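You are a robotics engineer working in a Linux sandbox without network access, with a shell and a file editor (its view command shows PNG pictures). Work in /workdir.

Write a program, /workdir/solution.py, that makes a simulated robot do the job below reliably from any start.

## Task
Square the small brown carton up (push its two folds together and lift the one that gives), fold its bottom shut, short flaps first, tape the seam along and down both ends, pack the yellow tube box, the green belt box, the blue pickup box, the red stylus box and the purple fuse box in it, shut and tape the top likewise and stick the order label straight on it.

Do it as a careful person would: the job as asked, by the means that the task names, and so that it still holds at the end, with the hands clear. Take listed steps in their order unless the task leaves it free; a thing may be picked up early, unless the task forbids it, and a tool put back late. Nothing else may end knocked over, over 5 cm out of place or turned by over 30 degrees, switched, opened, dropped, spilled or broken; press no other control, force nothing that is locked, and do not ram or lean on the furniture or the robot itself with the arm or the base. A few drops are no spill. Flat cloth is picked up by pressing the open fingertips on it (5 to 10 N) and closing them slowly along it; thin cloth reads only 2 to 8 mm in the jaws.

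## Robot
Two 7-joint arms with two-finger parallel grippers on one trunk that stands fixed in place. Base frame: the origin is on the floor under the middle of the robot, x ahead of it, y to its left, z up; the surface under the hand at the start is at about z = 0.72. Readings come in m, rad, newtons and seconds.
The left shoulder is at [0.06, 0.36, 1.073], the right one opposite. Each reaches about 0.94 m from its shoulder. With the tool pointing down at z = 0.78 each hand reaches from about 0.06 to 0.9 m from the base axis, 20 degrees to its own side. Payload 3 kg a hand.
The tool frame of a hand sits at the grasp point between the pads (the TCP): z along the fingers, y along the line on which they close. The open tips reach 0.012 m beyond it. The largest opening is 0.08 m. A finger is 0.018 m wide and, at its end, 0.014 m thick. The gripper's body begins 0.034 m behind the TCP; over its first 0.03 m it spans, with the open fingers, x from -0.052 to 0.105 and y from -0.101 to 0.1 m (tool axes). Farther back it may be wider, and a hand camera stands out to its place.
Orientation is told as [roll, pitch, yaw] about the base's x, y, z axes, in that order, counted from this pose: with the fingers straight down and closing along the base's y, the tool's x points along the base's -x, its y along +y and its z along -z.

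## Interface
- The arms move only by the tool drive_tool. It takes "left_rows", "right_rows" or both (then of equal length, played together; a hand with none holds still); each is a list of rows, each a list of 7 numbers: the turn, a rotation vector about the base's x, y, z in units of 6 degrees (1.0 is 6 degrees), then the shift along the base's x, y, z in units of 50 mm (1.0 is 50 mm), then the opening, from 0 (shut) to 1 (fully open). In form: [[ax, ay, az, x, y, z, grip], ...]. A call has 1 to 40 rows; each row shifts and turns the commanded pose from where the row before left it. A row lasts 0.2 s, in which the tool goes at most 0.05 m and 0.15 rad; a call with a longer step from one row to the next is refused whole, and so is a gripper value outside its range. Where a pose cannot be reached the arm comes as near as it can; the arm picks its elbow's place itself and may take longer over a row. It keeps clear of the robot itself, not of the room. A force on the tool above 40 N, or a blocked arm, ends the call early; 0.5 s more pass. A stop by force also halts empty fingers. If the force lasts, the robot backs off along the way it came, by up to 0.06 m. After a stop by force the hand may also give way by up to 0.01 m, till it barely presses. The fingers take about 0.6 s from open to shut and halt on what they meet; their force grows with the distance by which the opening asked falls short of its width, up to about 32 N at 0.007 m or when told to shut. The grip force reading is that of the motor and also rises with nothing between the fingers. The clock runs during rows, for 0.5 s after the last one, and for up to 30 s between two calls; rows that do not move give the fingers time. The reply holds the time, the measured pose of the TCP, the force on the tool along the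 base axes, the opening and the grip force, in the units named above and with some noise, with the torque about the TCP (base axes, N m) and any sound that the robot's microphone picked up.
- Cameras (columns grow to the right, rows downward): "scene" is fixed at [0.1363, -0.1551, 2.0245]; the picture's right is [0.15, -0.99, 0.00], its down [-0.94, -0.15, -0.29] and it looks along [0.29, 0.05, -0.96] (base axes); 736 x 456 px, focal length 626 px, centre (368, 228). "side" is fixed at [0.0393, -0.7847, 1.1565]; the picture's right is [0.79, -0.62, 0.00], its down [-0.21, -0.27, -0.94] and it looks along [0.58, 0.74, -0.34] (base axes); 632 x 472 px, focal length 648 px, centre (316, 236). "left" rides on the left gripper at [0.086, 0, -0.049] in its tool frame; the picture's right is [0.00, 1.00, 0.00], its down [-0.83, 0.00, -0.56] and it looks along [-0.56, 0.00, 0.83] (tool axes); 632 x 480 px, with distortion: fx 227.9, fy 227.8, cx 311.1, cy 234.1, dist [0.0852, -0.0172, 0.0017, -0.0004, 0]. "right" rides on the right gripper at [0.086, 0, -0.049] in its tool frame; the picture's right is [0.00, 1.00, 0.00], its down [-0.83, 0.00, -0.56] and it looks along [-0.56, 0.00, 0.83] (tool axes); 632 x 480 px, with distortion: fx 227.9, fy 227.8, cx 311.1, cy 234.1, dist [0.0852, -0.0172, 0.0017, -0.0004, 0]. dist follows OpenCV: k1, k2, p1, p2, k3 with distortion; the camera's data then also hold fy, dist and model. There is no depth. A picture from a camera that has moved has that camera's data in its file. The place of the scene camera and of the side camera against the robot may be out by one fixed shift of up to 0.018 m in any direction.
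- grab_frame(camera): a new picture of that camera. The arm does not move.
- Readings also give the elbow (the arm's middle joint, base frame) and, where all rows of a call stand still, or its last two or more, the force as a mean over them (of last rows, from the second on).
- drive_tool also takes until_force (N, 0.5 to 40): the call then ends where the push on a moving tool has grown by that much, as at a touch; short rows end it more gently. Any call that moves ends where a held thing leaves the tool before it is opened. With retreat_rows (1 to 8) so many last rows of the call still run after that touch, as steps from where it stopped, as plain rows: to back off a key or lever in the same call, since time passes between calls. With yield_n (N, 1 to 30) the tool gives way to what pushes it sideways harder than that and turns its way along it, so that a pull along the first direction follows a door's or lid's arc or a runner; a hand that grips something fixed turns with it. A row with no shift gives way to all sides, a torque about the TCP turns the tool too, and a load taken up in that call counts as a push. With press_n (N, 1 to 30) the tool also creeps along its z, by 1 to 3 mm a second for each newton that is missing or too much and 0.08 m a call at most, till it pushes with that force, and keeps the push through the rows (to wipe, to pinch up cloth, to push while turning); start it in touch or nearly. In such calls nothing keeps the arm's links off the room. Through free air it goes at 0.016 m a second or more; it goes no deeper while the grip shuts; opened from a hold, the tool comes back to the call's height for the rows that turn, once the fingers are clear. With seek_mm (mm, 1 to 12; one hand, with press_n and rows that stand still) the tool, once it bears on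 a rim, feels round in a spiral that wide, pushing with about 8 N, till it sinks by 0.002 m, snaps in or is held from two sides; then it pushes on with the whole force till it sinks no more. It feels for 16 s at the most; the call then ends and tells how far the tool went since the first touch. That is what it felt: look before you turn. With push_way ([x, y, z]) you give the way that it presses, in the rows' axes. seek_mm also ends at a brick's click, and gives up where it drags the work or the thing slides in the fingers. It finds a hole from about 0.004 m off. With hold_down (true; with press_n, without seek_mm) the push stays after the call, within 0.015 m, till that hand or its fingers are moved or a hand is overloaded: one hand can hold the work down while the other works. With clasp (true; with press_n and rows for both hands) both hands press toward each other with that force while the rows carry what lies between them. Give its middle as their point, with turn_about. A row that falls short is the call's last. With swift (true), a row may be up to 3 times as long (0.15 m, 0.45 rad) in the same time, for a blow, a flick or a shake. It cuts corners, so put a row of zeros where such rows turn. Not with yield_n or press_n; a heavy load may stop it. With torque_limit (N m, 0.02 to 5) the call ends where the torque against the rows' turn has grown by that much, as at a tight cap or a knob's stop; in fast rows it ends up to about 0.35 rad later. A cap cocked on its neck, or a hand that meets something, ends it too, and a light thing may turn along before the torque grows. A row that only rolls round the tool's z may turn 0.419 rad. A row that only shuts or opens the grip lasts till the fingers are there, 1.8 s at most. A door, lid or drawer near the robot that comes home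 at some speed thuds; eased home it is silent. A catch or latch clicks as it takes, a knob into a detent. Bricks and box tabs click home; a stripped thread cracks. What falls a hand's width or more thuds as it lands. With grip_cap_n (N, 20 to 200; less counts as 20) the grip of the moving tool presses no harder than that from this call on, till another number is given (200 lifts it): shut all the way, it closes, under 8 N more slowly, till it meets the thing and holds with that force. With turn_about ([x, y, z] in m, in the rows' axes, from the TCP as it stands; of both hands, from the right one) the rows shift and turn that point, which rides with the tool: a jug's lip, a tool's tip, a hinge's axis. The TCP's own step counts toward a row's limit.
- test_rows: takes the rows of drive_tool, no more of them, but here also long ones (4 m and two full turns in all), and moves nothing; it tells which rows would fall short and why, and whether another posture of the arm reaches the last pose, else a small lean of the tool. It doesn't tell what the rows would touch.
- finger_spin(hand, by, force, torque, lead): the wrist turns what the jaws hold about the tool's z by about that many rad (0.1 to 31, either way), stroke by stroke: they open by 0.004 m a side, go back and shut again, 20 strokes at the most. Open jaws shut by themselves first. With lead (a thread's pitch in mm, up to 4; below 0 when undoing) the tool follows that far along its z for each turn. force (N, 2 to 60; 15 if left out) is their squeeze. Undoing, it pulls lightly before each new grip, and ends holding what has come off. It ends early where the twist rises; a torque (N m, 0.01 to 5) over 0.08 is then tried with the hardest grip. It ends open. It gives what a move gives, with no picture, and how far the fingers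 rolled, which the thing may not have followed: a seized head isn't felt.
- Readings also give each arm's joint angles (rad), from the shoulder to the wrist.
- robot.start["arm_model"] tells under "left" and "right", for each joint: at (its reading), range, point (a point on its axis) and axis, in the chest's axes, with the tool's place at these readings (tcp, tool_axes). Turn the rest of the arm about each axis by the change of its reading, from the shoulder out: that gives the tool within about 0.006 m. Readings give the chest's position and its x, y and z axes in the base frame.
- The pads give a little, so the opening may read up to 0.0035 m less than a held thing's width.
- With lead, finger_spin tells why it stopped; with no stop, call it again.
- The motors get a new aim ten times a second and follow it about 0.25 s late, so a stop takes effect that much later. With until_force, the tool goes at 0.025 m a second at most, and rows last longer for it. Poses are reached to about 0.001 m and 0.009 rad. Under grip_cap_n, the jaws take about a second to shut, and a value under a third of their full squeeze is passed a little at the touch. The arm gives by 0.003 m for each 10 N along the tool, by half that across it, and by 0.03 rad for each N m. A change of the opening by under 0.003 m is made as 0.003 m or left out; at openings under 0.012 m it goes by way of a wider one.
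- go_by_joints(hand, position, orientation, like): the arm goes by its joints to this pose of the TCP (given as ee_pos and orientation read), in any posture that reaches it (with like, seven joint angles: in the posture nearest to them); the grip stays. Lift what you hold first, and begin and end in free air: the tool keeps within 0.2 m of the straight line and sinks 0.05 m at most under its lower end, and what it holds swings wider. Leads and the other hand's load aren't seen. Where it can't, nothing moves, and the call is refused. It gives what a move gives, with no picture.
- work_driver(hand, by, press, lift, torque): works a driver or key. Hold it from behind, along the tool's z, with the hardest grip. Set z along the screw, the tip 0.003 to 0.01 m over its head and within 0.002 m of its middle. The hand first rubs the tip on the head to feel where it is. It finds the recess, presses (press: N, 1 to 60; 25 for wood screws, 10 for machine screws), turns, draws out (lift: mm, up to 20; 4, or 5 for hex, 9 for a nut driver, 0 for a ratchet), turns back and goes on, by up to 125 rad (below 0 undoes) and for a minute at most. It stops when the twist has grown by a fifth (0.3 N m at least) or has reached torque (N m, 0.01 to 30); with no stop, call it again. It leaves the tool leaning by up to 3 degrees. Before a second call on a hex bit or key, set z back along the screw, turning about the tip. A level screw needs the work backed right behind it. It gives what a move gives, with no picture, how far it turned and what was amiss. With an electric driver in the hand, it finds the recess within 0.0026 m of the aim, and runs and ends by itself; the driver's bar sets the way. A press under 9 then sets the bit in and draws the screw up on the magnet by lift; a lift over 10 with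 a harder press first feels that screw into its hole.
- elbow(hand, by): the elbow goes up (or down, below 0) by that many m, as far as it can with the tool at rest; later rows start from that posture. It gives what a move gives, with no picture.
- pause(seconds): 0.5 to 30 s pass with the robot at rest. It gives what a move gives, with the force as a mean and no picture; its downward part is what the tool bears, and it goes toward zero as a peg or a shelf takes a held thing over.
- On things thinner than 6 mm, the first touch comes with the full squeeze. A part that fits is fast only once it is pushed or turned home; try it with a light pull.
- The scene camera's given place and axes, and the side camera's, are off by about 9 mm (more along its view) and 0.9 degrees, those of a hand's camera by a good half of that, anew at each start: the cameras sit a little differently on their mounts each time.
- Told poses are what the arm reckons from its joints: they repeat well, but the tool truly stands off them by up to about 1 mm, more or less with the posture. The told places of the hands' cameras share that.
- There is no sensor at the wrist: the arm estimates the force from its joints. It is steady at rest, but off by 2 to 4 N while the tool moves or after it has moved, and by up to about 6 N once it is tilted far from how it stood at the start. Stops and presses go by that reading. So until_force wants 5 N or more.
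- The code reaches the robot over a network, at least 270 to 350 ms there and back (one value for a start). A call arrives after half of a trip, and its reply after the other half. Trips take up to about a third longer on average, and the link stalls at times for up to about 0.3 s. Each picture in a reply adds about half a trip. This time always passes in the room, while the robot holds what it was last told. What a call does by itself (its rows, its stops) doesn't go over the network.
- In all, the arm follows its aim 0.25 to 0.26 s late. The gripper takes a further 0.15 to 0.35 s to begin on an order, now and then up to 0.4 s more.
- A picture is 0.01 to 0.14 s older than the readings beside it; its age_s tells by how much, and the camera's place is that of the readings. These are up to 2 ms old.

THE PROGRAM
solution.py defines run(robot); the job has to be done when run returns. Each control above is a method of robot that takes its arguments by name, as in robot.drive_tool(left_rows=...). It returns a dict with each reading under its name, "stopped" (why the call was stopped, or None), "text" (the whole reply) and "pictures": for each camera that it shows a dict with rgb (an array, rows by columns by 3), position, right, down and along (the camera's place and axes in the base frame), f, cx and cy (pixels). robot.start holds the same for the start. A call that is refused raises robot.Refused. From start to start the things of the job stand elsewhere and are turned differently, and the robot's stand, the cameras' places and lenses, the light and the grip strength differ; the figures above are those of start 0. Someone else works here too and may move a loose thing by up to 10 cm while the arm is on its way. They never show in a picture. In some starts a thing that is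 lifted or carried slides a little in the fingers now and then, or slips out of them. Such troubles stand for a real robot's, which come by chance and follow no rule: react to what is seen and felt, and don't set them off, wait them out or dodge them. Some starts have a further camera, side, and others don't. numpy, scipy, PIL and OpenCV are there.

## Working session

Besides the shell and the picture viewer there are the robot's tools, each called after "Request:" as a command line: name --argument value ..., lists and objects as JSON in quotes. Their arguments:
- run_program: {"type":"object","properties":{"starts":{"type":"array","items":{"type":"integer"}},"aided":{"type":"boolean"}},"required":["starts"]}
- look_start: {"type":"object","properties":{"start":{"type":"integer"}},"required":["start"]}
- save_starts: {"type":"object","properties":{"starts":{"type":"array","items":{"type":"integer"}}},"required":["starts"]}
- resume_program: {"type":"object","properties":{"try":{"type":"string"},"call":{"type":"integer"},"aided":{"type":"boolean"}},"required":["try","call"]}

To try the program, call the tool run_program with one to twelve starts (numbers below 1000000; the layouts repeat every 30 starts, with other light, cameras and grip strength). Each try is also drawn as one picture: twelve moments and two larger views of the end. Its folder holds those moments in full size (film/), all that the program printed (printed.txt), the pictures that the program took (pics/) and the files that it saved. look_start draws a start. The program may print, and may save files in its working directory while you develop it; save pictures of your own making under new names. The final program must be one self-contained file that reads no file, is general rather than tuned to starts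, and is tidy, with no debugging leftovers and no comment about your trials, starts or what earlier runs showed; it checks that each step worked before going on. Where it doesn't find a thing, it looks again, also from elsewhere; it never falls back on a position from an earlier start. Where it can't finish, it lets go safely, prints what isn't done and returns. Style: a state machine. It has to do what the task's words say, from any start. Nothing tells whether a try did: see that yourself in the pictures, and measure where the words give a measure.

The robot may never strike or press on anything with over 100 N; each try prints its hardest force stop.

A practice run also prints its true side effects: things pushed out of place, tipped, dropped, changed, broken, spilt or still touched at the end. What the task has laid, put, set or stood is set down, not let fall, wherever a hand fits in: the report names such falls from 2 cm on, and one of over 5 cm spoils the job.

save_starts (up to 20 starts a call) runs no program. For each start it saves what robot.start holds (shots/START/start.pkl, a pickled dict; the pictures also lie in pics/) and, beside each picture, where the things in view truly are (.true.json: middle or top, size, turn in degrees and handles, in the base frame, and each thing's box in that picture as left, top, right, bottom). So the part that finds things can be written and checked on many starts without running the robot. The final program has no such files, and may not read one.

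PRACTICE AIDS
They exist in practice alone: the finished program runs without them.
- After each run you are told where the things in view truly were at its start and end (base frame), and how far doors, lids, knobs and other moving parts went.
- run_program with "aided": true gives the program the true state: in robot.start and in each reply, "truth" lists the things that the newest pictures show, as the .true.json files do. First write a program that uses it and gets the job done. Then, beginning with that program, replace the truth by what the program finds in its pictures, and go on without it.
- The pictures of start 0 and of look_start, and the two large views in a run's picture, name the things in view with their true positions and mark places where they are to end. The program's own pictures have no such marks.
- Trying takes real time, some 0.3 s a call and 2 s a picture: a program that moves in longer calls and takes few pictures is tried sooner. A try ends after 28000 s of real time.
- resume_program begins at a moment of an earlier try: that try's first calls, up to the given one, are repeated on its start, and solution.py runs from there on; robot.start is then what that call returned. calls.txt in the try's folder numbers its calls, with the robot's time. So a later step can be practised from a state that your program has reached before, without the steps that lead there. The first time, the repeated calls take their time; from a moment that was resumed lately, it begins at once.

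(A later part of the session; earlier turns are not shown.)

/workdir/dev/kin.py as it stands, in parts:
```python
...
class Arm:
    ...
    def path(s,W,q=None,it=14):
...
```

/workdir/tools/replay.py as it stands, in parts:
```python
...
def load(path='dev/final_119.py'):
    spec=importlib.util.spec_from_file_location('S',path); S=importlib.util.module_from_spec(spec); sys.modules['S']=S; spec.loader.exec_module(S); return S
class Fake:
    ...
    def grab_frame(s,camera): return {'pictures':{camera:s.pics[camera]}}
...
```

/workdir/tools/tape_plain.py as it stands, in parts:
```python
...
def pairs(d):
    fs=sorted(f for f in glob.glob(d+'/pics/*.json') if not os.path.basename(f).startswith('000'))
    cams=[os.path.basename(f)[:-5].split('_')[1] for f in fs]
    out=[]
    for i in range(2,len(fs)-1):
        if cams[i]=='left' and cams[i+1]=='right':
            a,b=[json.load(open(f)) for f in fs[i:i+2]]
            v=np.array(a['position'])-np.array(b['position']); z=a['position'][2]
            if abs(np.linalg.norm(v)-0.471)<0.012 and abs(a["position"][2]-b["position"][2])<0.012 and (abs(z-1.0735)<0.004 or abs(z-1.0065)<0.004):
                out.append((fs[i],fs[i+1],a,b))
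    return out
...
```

View /tmp/tA.png

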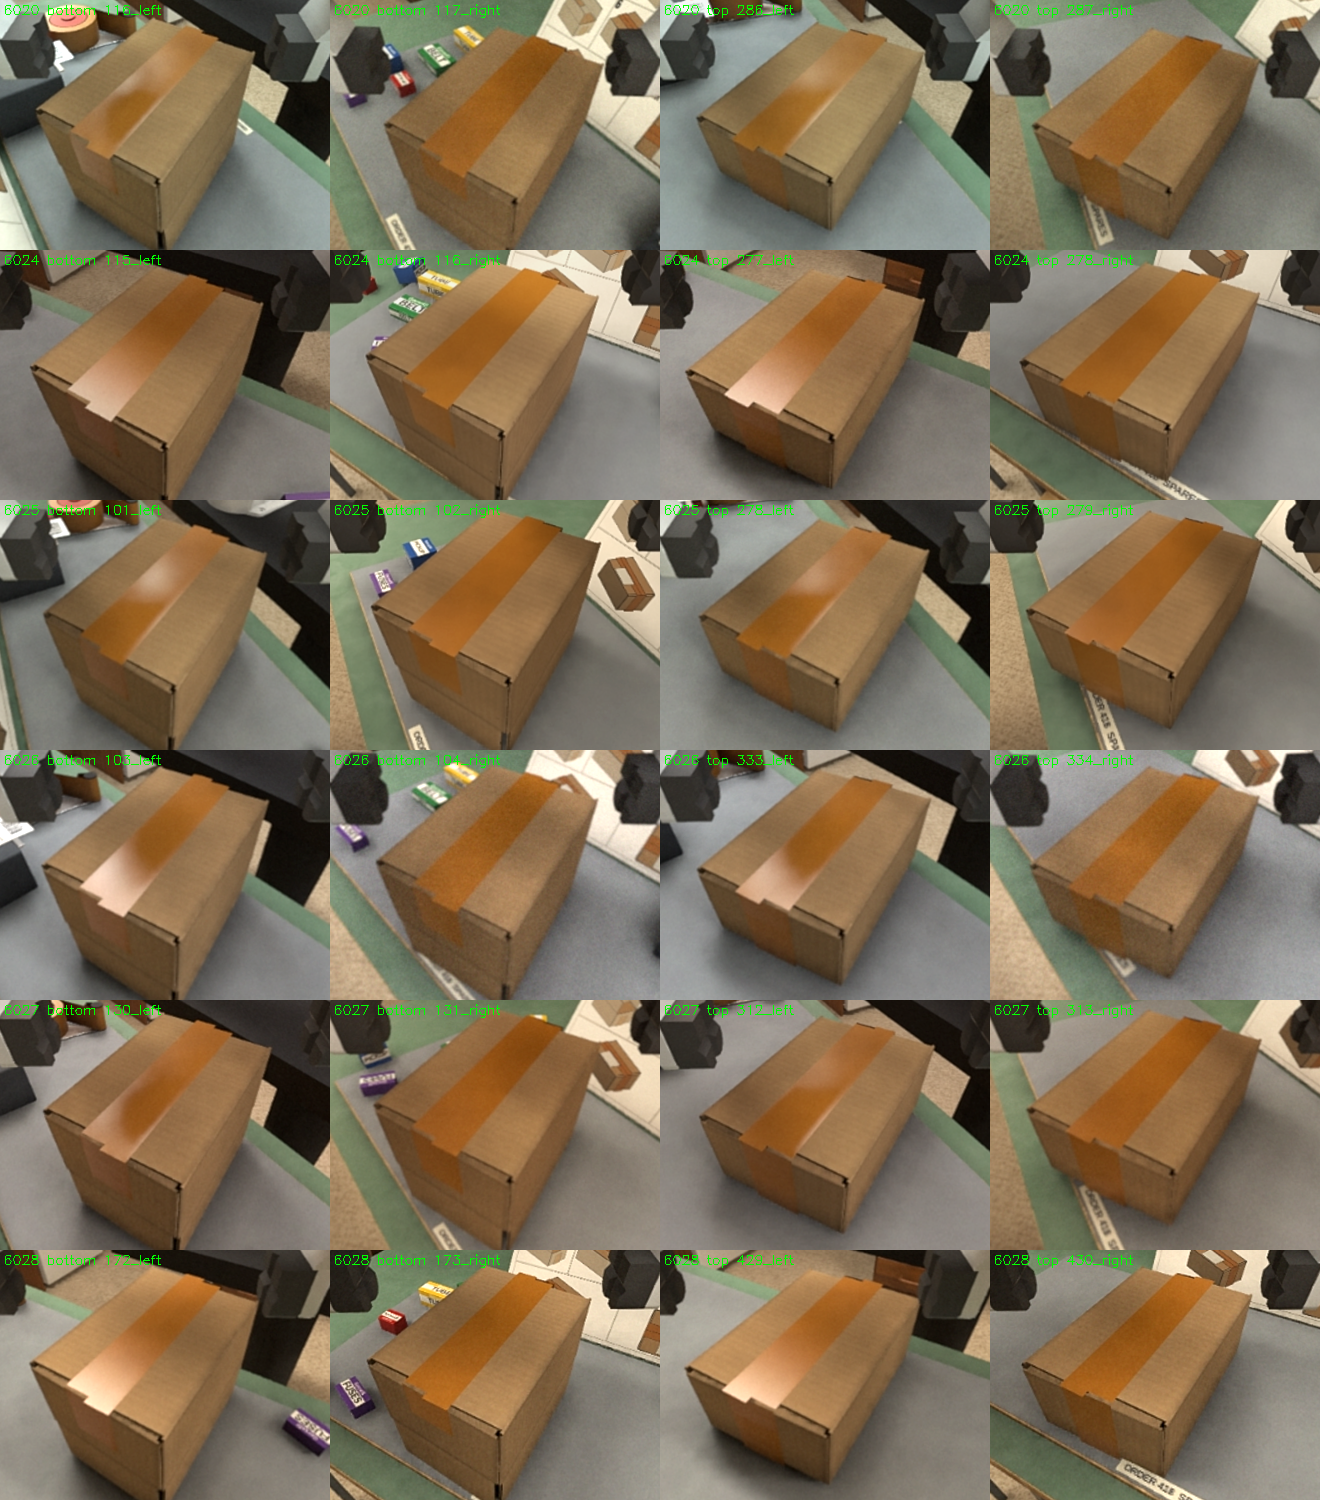

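View /tmp/tB.png

```text
The path /tmp/tB.png does not exist. Please provide a valid path.
```

```bash
cd /workdir; export OMP_NUM_THREADS=1; python3 - <<'EOF'
import glob,json,os,numpy as np
for d in sorted(glob.glob('runs/125_*'))[6:]:
    fs=sorted(f for f in glob.glob(d+'/pics/*.json') if not os.path.basename(f).startswith('000'))
    out=[]
    for a,b in zip(fs,fs[1:]):
        if 'left' in a and 'right' in b:
            A,B=json.load(open(a)),json.load(open(b)); v=np.linalg.norm(np.subtract(A['position'],B['position']))
            if abs(v-0.471)<0.03: out.append((os.path.basename(a)[:3],round(v,3),A['position'][2],B['position'][2]))
    print(d,out)
EOF
```

```text
runs/125_start6029 [('002', np.float64(0.459), 1.1083, 1.0962), ('006', np.float64(0.481), 0.9971, 0.9876), ('026', np.float64(0.48), 1.0885, 1.0785), ('036', np.float64(0.482), 1.1049, 1.095), ('045', np.float64(0.481), 1.1034, 1.0954), ('095', np.float64(0.463), 1.0734, 1.0597), ('114', np.float64(0.484), 1.0352, 1.027), ('120', np.float64(0.481), 1.0356, 1.0281), ('133', np.float64(0.482), 1.0357, 1.0271), ('236', np.float64(0.482), 1.036, 1.0267), ('244', np.float64(0.482), 1.0365, 1.0266), ('286', np.float64(0.462), 1.0067, 0.9936), ('306', np.float64(0.481), 1.0362, 1.0271), ('313', np.float64(0.481), 1.0357, 1.0273)]
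runs/125_start6030 [('002', np.float64(0.46), 1.1089, 1.109), ('007', np.float64(0.495), 0.9975, 0.9969), ('028', np.float64(0.495), 1.0878, 1.0886), ('038', np.float64(0.495), 1.1045, 1.1042), ('047', np.float64(0.494), 1.104, 1.1048), ('096', np.float64(0.472), 1.0728, 1.0739), ('114', np.float64(0.494), 1.0361, 1.0372), ('119', np.float64(0.495), 1.037, 1.0372), ('213', np.float64(0.495), 1.0353, 1.0355), ('221', np.float64(0.494), 1.0372, 1.037), ('266', np.float64(0.472), 1.0066, 1.0069), ('286', np.float64(0.493), 1.0375, 1.0365), ('293', np.float64(0.494), 1.0359, 1.0366)]
runs/125_start6031 [('002', np.float64(0.46), 1.1084, 1.1089), ('006', np.float64(0.495), 0.9977, 0.9962), ('009', np.float64(0.442), 1.0178, 1.0282), ('026', np.float64(0.494), 1.0883, 1.0891), ('036', np.float64(0.494), 1.1043, 1.1044), ('045', np.float64(0.495), 1.1036, 1.1048), ('092', np.float64(0.472), 1.0733, 1.0737), ('111', np.float64(0.494), 1.0366, 1.0365), ('119', np.float64(0.494), 1.0361, 1.0362), ('148', np.float64(0.495), 1.0364, 1.0368), ('252', np.float64(0.495), 1.0349, 1.0359), ('260', np.float64(0.495), 1.0363, 1.0369), ('306', np.float64(0.472), 1.0071, 1.0064), ('330', np.float64(0.495), 1.037, 1.0365), ('339', np.float64(0.495), 1.0367, 1.0364)]
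runs/125_start6032 [('002', np.float64(0.46), 1.1091, 1.1084), ('006', np.float64(0.496), 0.9969, 0.9968), ('028', np.float64(0.496), 0.9965, 0.9959), ('057', np.float64(0.495), 0.9964, 0.9961), ('070', np.float64(0.495), 0.9966, 0.9962), ('084', np.float64(0.496), 1.0884, 1.0881), ('095', np.float64(0.496), 1.1046, 1.1041), ('105', np.float64(0.495), 1.1044, 1.1046), ('150', np.float64(0.473), 1.0731, 1.0728), ('168', np.float64(0.496), 1.0361, 1.0366), ('175', np.float64(0.496), 1.0361, 1.0364), ('255', np.float64(0.496), 1.0363, 1.036), ('263', np.float64(0.497), 1.0357, 1.0375), ('306', np.float64(0.472), 1.006, 1.0079), ('329', np.float64(0.496), 1.0376, 1.0363), ('337', np.float64(0.495), 1.0365, 1.0368)]
runs/125_start6033 [('002', np.float64(0.46), 1.1086, 1.1088), ('007', np.float64(0.495), 0.9964, 0.9966), ('011', np.float64(0.441), 1.0184, 1.0282), ('035', np.float64(0.495), 0.9975, 0.9967), ('054', np.float64(0.495), 0.997, 0.9965), ('067', np.float64(0.495), 1.0879, 1.088), ('079', np.float64(0.495), 1.1042, 1.1043), ('088', np.float64(0.497), 1.1046, 1.1044), ('134', np.float64(0.472), 1.0733, 1.0735), ('151', np.float64(0.495), 1.0359, 1.0373), ('157', np.float64(0.496), 1.0371, 1.0365), ('240', np.float64(0.495), 1.0365, 1.0359), ('247', np.float64(0.496), 1.0357, 1.0368), ('291', np.float64(0.472), 1.0068, 1.0066), ('313', np.float64(0.495), 1.0366, 1.0358), ('321', np.float64(0.496), 1.036, 1.0371)]
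runs/125_start6034 [('002', np.float64(0.46), 1.1084, 1.109), ('006', np.float64(0.495), 0.9972, 0.9975), ('031', np.float64(0.494), 0.9963, 0.9954), ('048', np.float64(0.494), 1.0872, 1.0882), ('059', np.float64(0.495), 1.1043, 1.1046), ('068', np.float64(0.496), 1.103, 1.1041), ('116', np.float64(0.471), 1.0735, 1.0737), ('134', np.float64(0.496), 1.0357, 1.0379), ('140', np.float64(0.495), 1.0359, 1.037), ('233', np.float64(0.494), 1.0353, 1.0349), ('240', np.float64(0.493), 1.0369, 1.0369), ('284', np.float64(0.472), 1.0071, 1.0075), ('306', np.float64(0.494), 1.0366, 1.0372), ('314', np.float64(0.494), 1.0362, 1.0359)]
```

```bash
cd /workdir; export OMP_NUM_THREADS=1; sed -i 's/b\["position"\]\[2\])<0.012/b["position"][2])<0.018/' tools/tape_plain.py; python3 tools/tape_plain.py 125 6 12 /tmp/tB.png; sed -n 185,240p runs/125_start6020/calls.txt | tr '\n' ';'; echo; sed -n 25,62p runs/125_start6020/calls.txt | tr '\n' ';'; echo; ls runs/125_start6020/film; ls runs/125_start6020/pics/*.png | sed 's/.*\///' | tr '\n' ' '
```

```text
185 488.7 s drive_tool;186 492.0 s drive_tool;187 492.5 s grab_frame;188 493.2 s grab_frame;189 496.1 s drive_tool;190 498.1 s drive_tool;191 500.9 s drive_tool;192 501.3 s grab_frame;193 504.9 s drive_tool;194 507.2 s go_by_joints;195 507.6 s grab_frame;196 508.1 s grab_frame;197 511.2 s drive_tool;198 520.2 s drive_tool;199 528.3 s drive_tool;200 530.8 s drive_tool;201 531.3 s grab_frame;202 531.8 s grab_frame;203 539.4 s drive_tool;204 542.5 s drive_tool;205 548.2 s drive_tool;206 551.3 s drive_tool;207 555.8 s drive_tool;208 558.7 s drive_tool;209 560.8 s drive_tool;210 561.1 s grab_frame;211 562.8 s drive_tool;212 563.2 s grab_frame;213 567.7 s drive_tool;214 568.1 s grab_frame;215 570.1 s drive_tool;216 574.1 s drive_tool;217 577.0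 s drive_tool;218 584.9 s drive_tool;219 587.4 s drive_tool;220 587.8 s grab_frame;221 589.9 s drive_tool;222 594.2 s drive_tool;223 596.2 s drive_tool;224 597.7 s drive_tool;225 599.4 s drive_tool;226 600.8 s drive_tool;227 608.0 s drive_tool;228 609.9 s drive_tool;229 616.7 s drive_tool;230 620.8 s drive_tool;231 623.4 s drive_tool;232 626.8 s drive_tool;233 629.2 s drive_tool;234 635.8 s go_by_joints;235 640.9 s drive_tool;236 641.3 s test_rows;237 649.2 s drive_tool;238 650.7 s drive_tool;239 653.9 s go_by_joints;240 656.4 s drive_tool;
25 84.4 s go_by_joints;26 88.9 s drive_tool;27 97.0 s drive_tool;28 100.3 s drive_tool;29 101.7 s go_by_joints;30 106.4 s go_by_joints;31 106.8 s grab_frame;32 107.3 s grab_frame;33 109.7 s drive_tool;34 115.8 s drive_tool;35 121.9 s drive_tool;36 124.3 s drive_tool;37 126.2 s go_by_joints;38 126.7 s grab_frame;39 127.2 s grab_frame;40 133.3 s drive_tool;41 136.2 s drive_tool;42 142.3 s drive_tool;43 145.1 s drive_tool;44 148.0 s drive_tool;45 151.1 s drive_tool;46 152.4 s go_by_joints;47 153.7 s go_by_joints;48 154.0 s grab_frame;49 154.6 s grab_frame;50 160.6 s drive_tool;51 162.7 s drive_tool;52 170.2 s drive_tool;53 173.0 s drive_tool;54 174.9 s drive_tool;55 175.3 s grab_frame;56 176.9 s drive_tool;57 177.3 s grab_frame;58 181.8 s drive_tool;59 187.5 s go_by_joints;60 187.9 s grab_frame;61 190.0 s drive_tool;62 193.9 s drive_tool;
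00_0s.png
01_37s.png
02_70s.png
03_106s.png
04_142s.png
05_182s.png
06_227s.png
07_284s.png
08_360s.png
09_469s.png
10_590s.png
11_731s.png
000_left.png 000_right.png 000_scene.png 000_side.png 003_left.png 005_right.png 009_left.png 010_right.png 013_left.png 014_right.png 031_left.png 032_right.png 044_left.png 045_right.png 053_left.png 054_right.png 066_left.png 067_right.png 075_right.png 077_right.png 081_right.png 089_right.png 116_left.png 117_right.png 122_right.png 134_left.png 135_right.png 140_left.png 141_right.png 145_left.png 152_left.png 153_right.png 157_left.png 160_left.png 167_left.png 168_right.png 172_left.png 176_left.png 182_left.png 183_right.png 188_left.png 191_left.png 204_left.png 210_left.png 211_right.png 216_left.png 219_left.png 225_left.png 226_right.png 231_left.png 234_left.png 235_right.png 241_left.png 242_right.png 251_right.png 253_right.png 255_right.png 261_right.png 286_left.png 287_right.png 291_right.png 293_right.png 306_left.png 307_right.png 313_left.png 314_right.png 
```

View /tmp/tB.png

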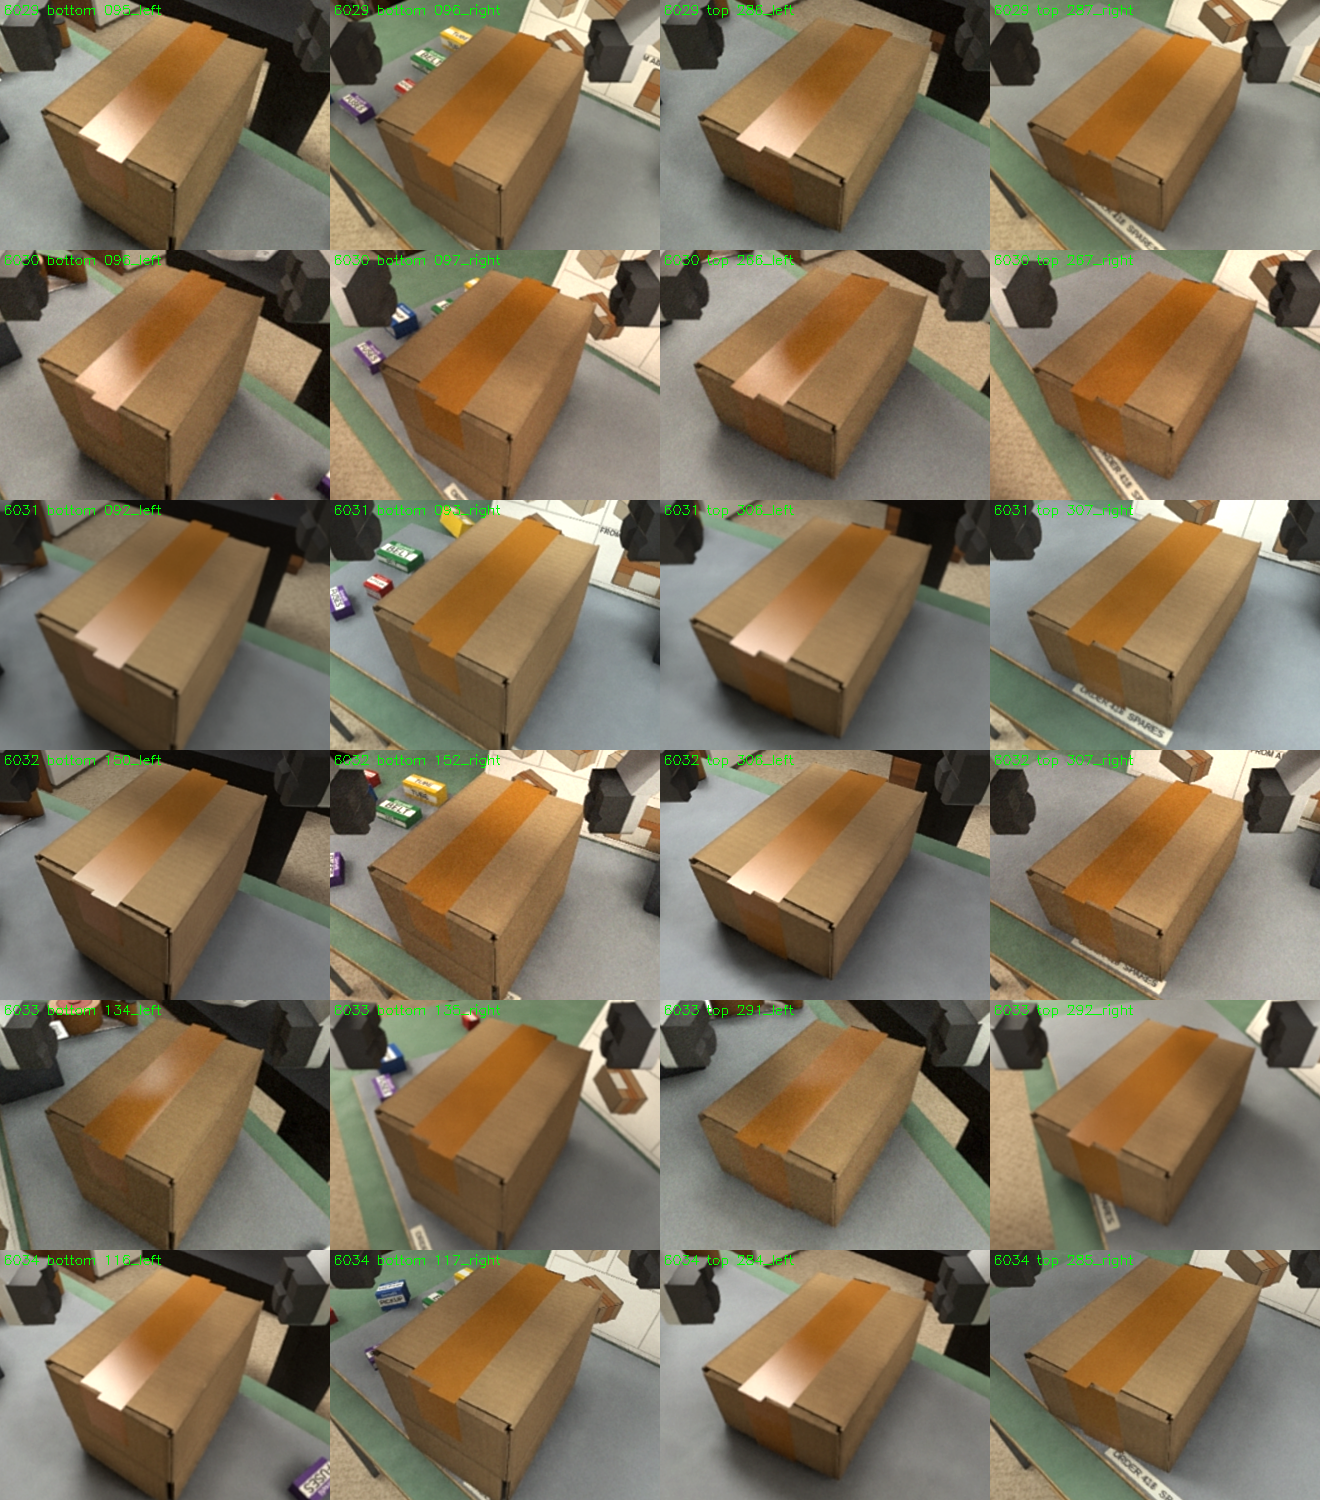

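View /workdir/runs/125_start6020/film/04_142s.png

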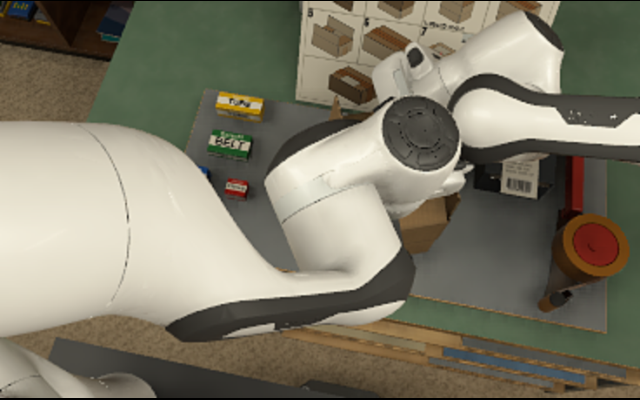

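```bash
cd /workdir; grep -n "def long_flap_drag" -A32 src/50_paths.py; grep -l "fold_long" runs/1[01]*/printed.txt runs/12*/printed.txt 2>/dev/null | while read f; do echo "$f: $(grep fold_long $f | cut -c1-130 | head -2)"; done; ls -d runs/1[012]*_start* | wc -l
```

```text
130:def long_flap_drag(carton, side, angle, down=0.0, speed=0.07):
131-    """Fingertips on the edge of a long flap: dragging it so does not topple an empty carton."""
132-    s, c = sincos(angle)
133-    inward = -carton.left * side
134-    down += np.interp(angle, [0, 20, 45, 70], [0.0055, 0.005, 0.003, 0])
135-    hinge = carton.point(side * LONG_HINGE, 0.075 if side > 0 else -0.052, -down)
136-    if side > 0:
137-        point = hinge + inward * 0.069 * s + Z * (0.069 * c + 0.002 * s)
138-        return tip(point, downward(carton.near, 10), SHUT, x=FINGER_EDGE, speed=speed)
139-    R = downward(-inward, np.interp(angle, [0, 45], [22, 42]))
140-    if angle < 48:
141-        return tip(hinge + 0.069 * (inward * s + Z * c), R, SHUT, x=-0.002, speed=speed)
142-    point = hinge + 0.058 * (inward * s + Z * c) + 0.002 * (Z * s - inward * c)
143-    return tip(point, R, SHUT, x=FINGER_EDGE, speed=speed)
144-
145-
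146-def dragging_path(carton, side, end):
147-    """A hand comes down on the edge of a long flap and drags it inward to an angle."""
148-    begin = min(45, carton.flaps[2 + (1 - side) // 2])
149-    start = long_flap_drag(carton, side, begin, speed=GENTLE)
150-    return ([(start + carton.left * side * 0.03 + Z * 0.06).but(speed=FAST),
151-             (start + Z * 0.03).but(speed=0.15), (start + Z * 0.014).but(speed=0.08),
152-             start.but(wait=0.2)]
153-            + [long_flap_drag(carton, side, angle) for angle in (8, 15, 30, 45, 60, 75, 90)
154-               if begin < angle <= end])
155-
156-
157-def seam_pin(carton, angle, up=0.0, **how):
158-    """The left hand with one finger on the left long flap; at 90 degrees it pins both flaps."""
159-    s, c = sincos(angle)
160-    opening = np.interp(angle, [0, 60], [OPEN, 0.048])
161-    point = carton.point(LONG_HINGE - 0.045 * s + 0.002 * c - opening / 2, 0.078,
162-                         0.045 * c + 0.002 * s + up)
runs/125_start6020/printed.txt: In 'fold_long': stopped in row 26 (left hand): the force on the tool passed its limit at 48 N (the readings are from after the sto
120
```

```bash
cd /workdir; cat > solution.py <<'EOF'
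def run(robot):
    print(robot.start["text"][:800]); print(robot.start["stopped"])
    for camera in ("left", "right", "side", "scene"):
        robot.grab_frame(camera=camera)
EOF
```

```text
(no output)
```

Request:
resume_program --try "125_start6020" --call 42

```text
start 6020: the program ran to its end; ended at 145 s after 4 calls; force stops 1, the hardest at 48 N; side effects: sc carton back bottom is still touched; sc carton right bottom is still touched; sc carton front bottom is still touched; picture: runs/126_start6020/film.png
truly, at the start (base frame, m): small brown carton middle [0.485, 0.118, 0.732], turned -90.0 degrees; yellow tube box middle [0.635, 0.305, 0.747], turned -90.0 degrees; small brown carton inside top [0.448, 0.117, 0.801], turned -90.0 degrees; green belt box middle [0.555, 0.305, 0.741], turned -90.0 degrees; blue pickup box middle [0.47, 0.35, 0.747], turned -90.0 degrees; red stylus box middle [0.47, 0.27, 0.743], turned -90.0 degrees; purple fuse box middle [0.39, 0.305, 0.741], turned -90.0 degrees; order label middle [0.573, -0.208, 0.805], turned -90.0 degrees; small brown carton back top flap middle [0.563, -0.017, 0.74], turned to 0.0 degrees (shut 90.0, open 0.0); small brown carton back wall middle [0.485, -0.017, 0.74], turned to 178.0 degrees (shut 90.0, open 0.0); packing job board middle [0.51, 0.0, 0.725], turned -90.0 degrees; carton leaflet middle [0.783, 0.0, 0.853], turned -90.0 degrees; small brown carton left wall middle [0.485, 0.15, 0.738], turned to 2.0 degrees (shut 90.0, open 0.0); small brown carton left bottom flap middle [0.411, 0.15, 0.738], turned to 0.0 degrees (shut 90.0, open 0.0); small brown carton back bottom flap middle [0.407, -0.017, 0.74], turned to 0.0 degrees (shut 90.0, open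 0.0); small brown carton right bottom flap middle [0.411, -0.05, 0.734], turned to -0.0 degrees (shut 90.0, open 0.0)
truly, at the end (base frame, m): small brown carton middle [0.524, -0.046, 0.839], turned 23.0 degrees; yellow tube box middle [0.635, 0.305, 0.747], turned -90.0 degrees; green belt box middle [0.555, 0.305, 0.741], turned -90.0 degrees; blue pickup box middle [0.47, 0.35, 0.747], turned -90.0 degrees; red stylus box middle [0.47, 0.27, 0.743], turned -90.0 degrees; purple fuse box middle [0.39, 0.305, 0.741], turned -90.0 degrees; order label middle [0.573, -0.208, 0.805], turned -90.0 degrees; small brown carton right bottom flap middle [0.56, 0.046, 0.882], turned to 85.1 degrees (shut 90.0, open 0.0); small brown carton back bottom flap middle [0.476, 0.077, 0.918], turned to 9.4 degrees (shut 90.0, open 0.0); small brown carton left bottom flap middle [0.433, -0.012, 0.896], turned to 61.1 degrees (shut 90.0, open 0.0); small brown carton right wall middle [0.592, 0.059, 0.84], turned to 87.7 degrees (shut 90.0, open 0.0); small brown carton front bottom flap middle [0.524, -0.047, 0.917], turned to 1.4 degrees (shut 90.0, open 0.0); small brown carton back wall middle [0.473, 0.083, 0.841], turned to 92.3 degrees (shut 90.0, open 0.0); small brown carton left wall middle [0.405, -0.022, 0.84], turned to 87.7 degrees (shut 90.0, open 0.0); small brown carton right top flap middle [0.591, 0.06, 0.767], turned to 0.2 degrees (shut 90.0, open 0.0); small brown carton back top flap middle [0.472, 0.085, 0.764], turned to -1.5 degrees (shut 90.0, open 0.0)
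truly, parts that move: small brown carton back top flap turns from 90 (shut) to 0 (open) degrees: 0 at the start, -1.5 to 1.4 on the way, -1.5 at the end; small brown carton back wall turns from 90 (shut) to 0 (open) degrees: 178 at the start, 88.6 to 178 on the way, 92.3 at the end; small brown carton left wall turns from 90 (shut) to 0 (open) degrees: 2 at the start, 2 to 91.4 on the way, 87.7 at the end; small brown carton left bottom flap turns from 90 (shut) to 0 (open) degrees: 0 at the start, 0 to 90.2 on the way, 61.1 at the end; small brown carton back bottom flap turns from 90 (shut) to 0 (open) degrees: 0 at the start, -1.5 to 9.5 on the way, 9.4 at the end; small brown carton right bottom flap turns from 90 (shut) to 0 (open) degrees: -0 at the start, -0 to 90 on the way, 85.1 at the end; small brown carton front bottom flap turns from 90 (shut) to 0 (open) degrees: 0 at the start, -6.1 to 1.4 on the way, 1.4 at the end; small brown carton left top flap turns from 90 (shut) to 0 (open) degrees: 0 at the start, 0 to 0 on the way, 0 at the end
t: 142.3
left_ee_pos: [0.4022, 0.0317, 0.9645]
left_orientation: [0.004, -0.173, 0.42]
left_wrist_force: [-1.3, -0.6, 6.0]
left_ft_torque: [0.19, 0.11, 0.06]
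left_gripper_width: 0.0101
left_grasp_force: 0.6
left_joint angles: [0.499, -0.086, 0.302, 2.485, -0.218, 0.693, 1.386]
left_elbow: [0.094, 0.314, 1.3952]
right_ee_pos: [0.5299, 0.0426, 0.9027]
right_orientation: [-0.007, -0.738, 1.99]
right_wrist_force: [1.4, 1.5, 0.3]
right_ft_torque: [0.18, -0.06, -0.25]
right_gripper_width: 0.0
right_grasp_force: 29.2
right_joint angles: [-0.52, 0.96, 1.166, 2.054, -0.206, 0.583, -1.405]
right_elbow: [0.3381, -0.4321, 1.2278]
left joints allow a turn about the tool's z of: [2.269, 0.0]
chest position: [-0.0003, -0.0, 1.0727]
chest axes: [[1.0, 0.0, 0.0003], [0.0, 1.0, 0.0], [-0.0003, 0.0, 1.0]]
st
stopped in row 26 (left hand): the force on the tool passed its limit at 48 N (the readings are from after the stop); the commanded pose is now the measured one
```

```bash
cd /workdir; cp dev/final_125.py solution.py; cmp solution.py runs/125_start6034/solution.py && echo restored; python3 - <<'EOF'
from PIL import Image
import glob
fs=sorted(f for f in glob.glob('runs/126_start6020/pics/*.png'))[-4:]; print(fs)
im=Image.new('RGB',(1368,960))
for i,f in enumerate(fs): im.paste(Image.open(f),(i%2*632,i//2*480))
im.save('/tmp/p.png')
EOF
```

```text
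restored
['runs/126_start6020/pics/061_left.png', 'runs/126_start6020/pics/062_right.png', 'runs/126_start6020/pics/063_side.png', 'runs/126_start6020/pics/064_scene.png']
```

View /tmp/p.png

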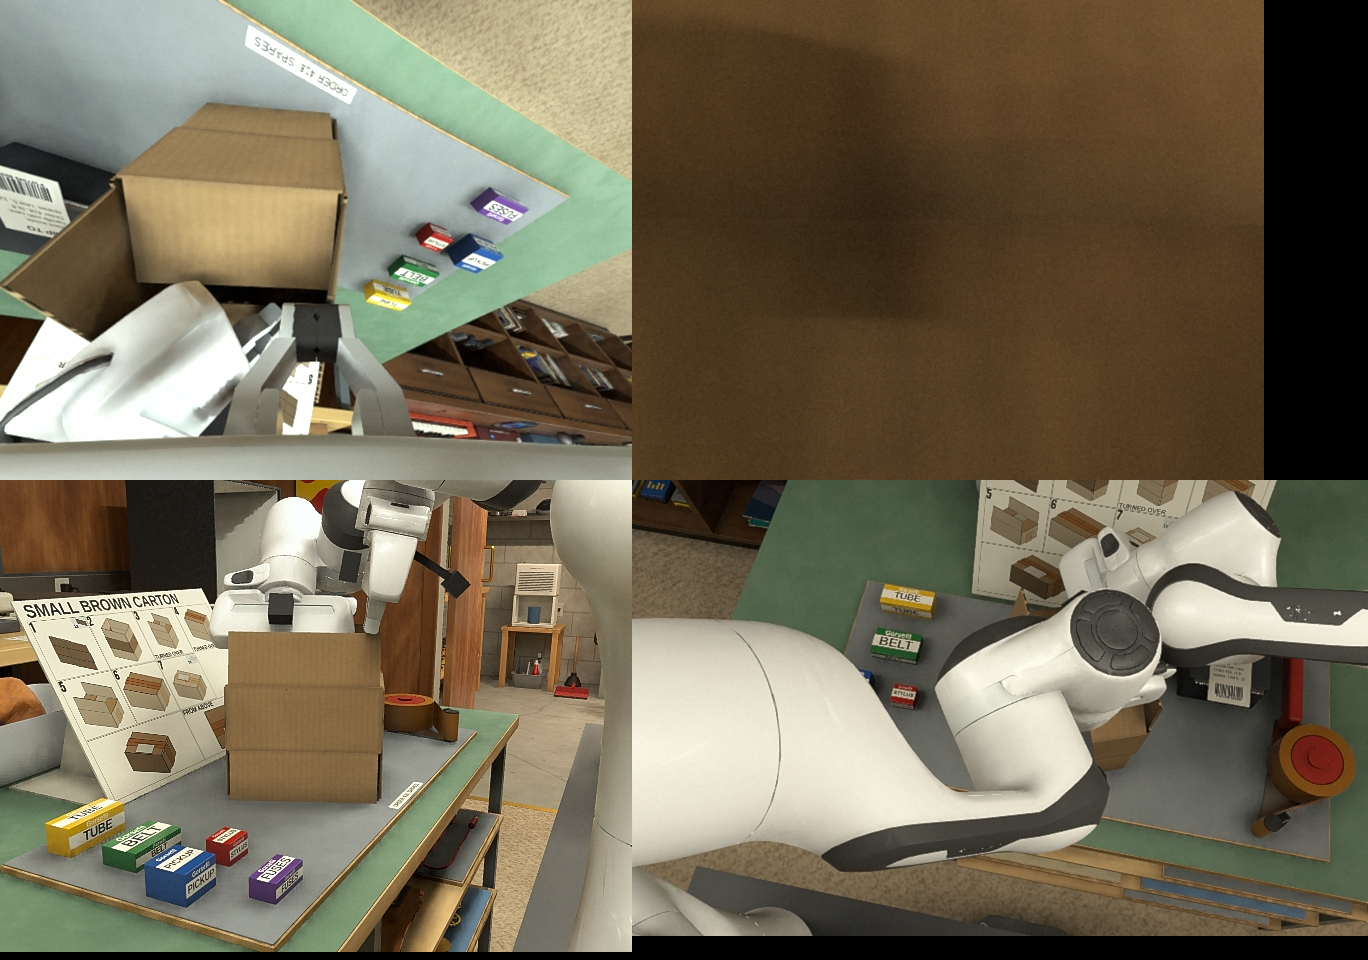

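```bash
cd /workdir; for d in runs/125_start*; do cmp -s solution.py $d/solution.py || echo "differs: $d"; done; python3 -m py_compile solution.py && echo "compiles, same as in all 12 tries"; grep -nE "\bopen\(|truth|pickle|imread|imwrite|np\.(load|save)|TODO|debug|start [0-9]|runs/" solution.py || echo "no file access or leftovers"; grep -nE "^(import|from) " solution.py; grep -c "print(" solution.py
```

```text
compiles, same as in all 12 tries
no file access or leftovers
15:import functools
16:import itertools
17:import math
18:from collections import Counter
19:from contextlib import suppress
20:from dataclasses import dataclass, replace
21:from operator import itemgetter
23:import cv2
24:import numpy as np
25:from scipy.spatial.transform import Rotation
6
```

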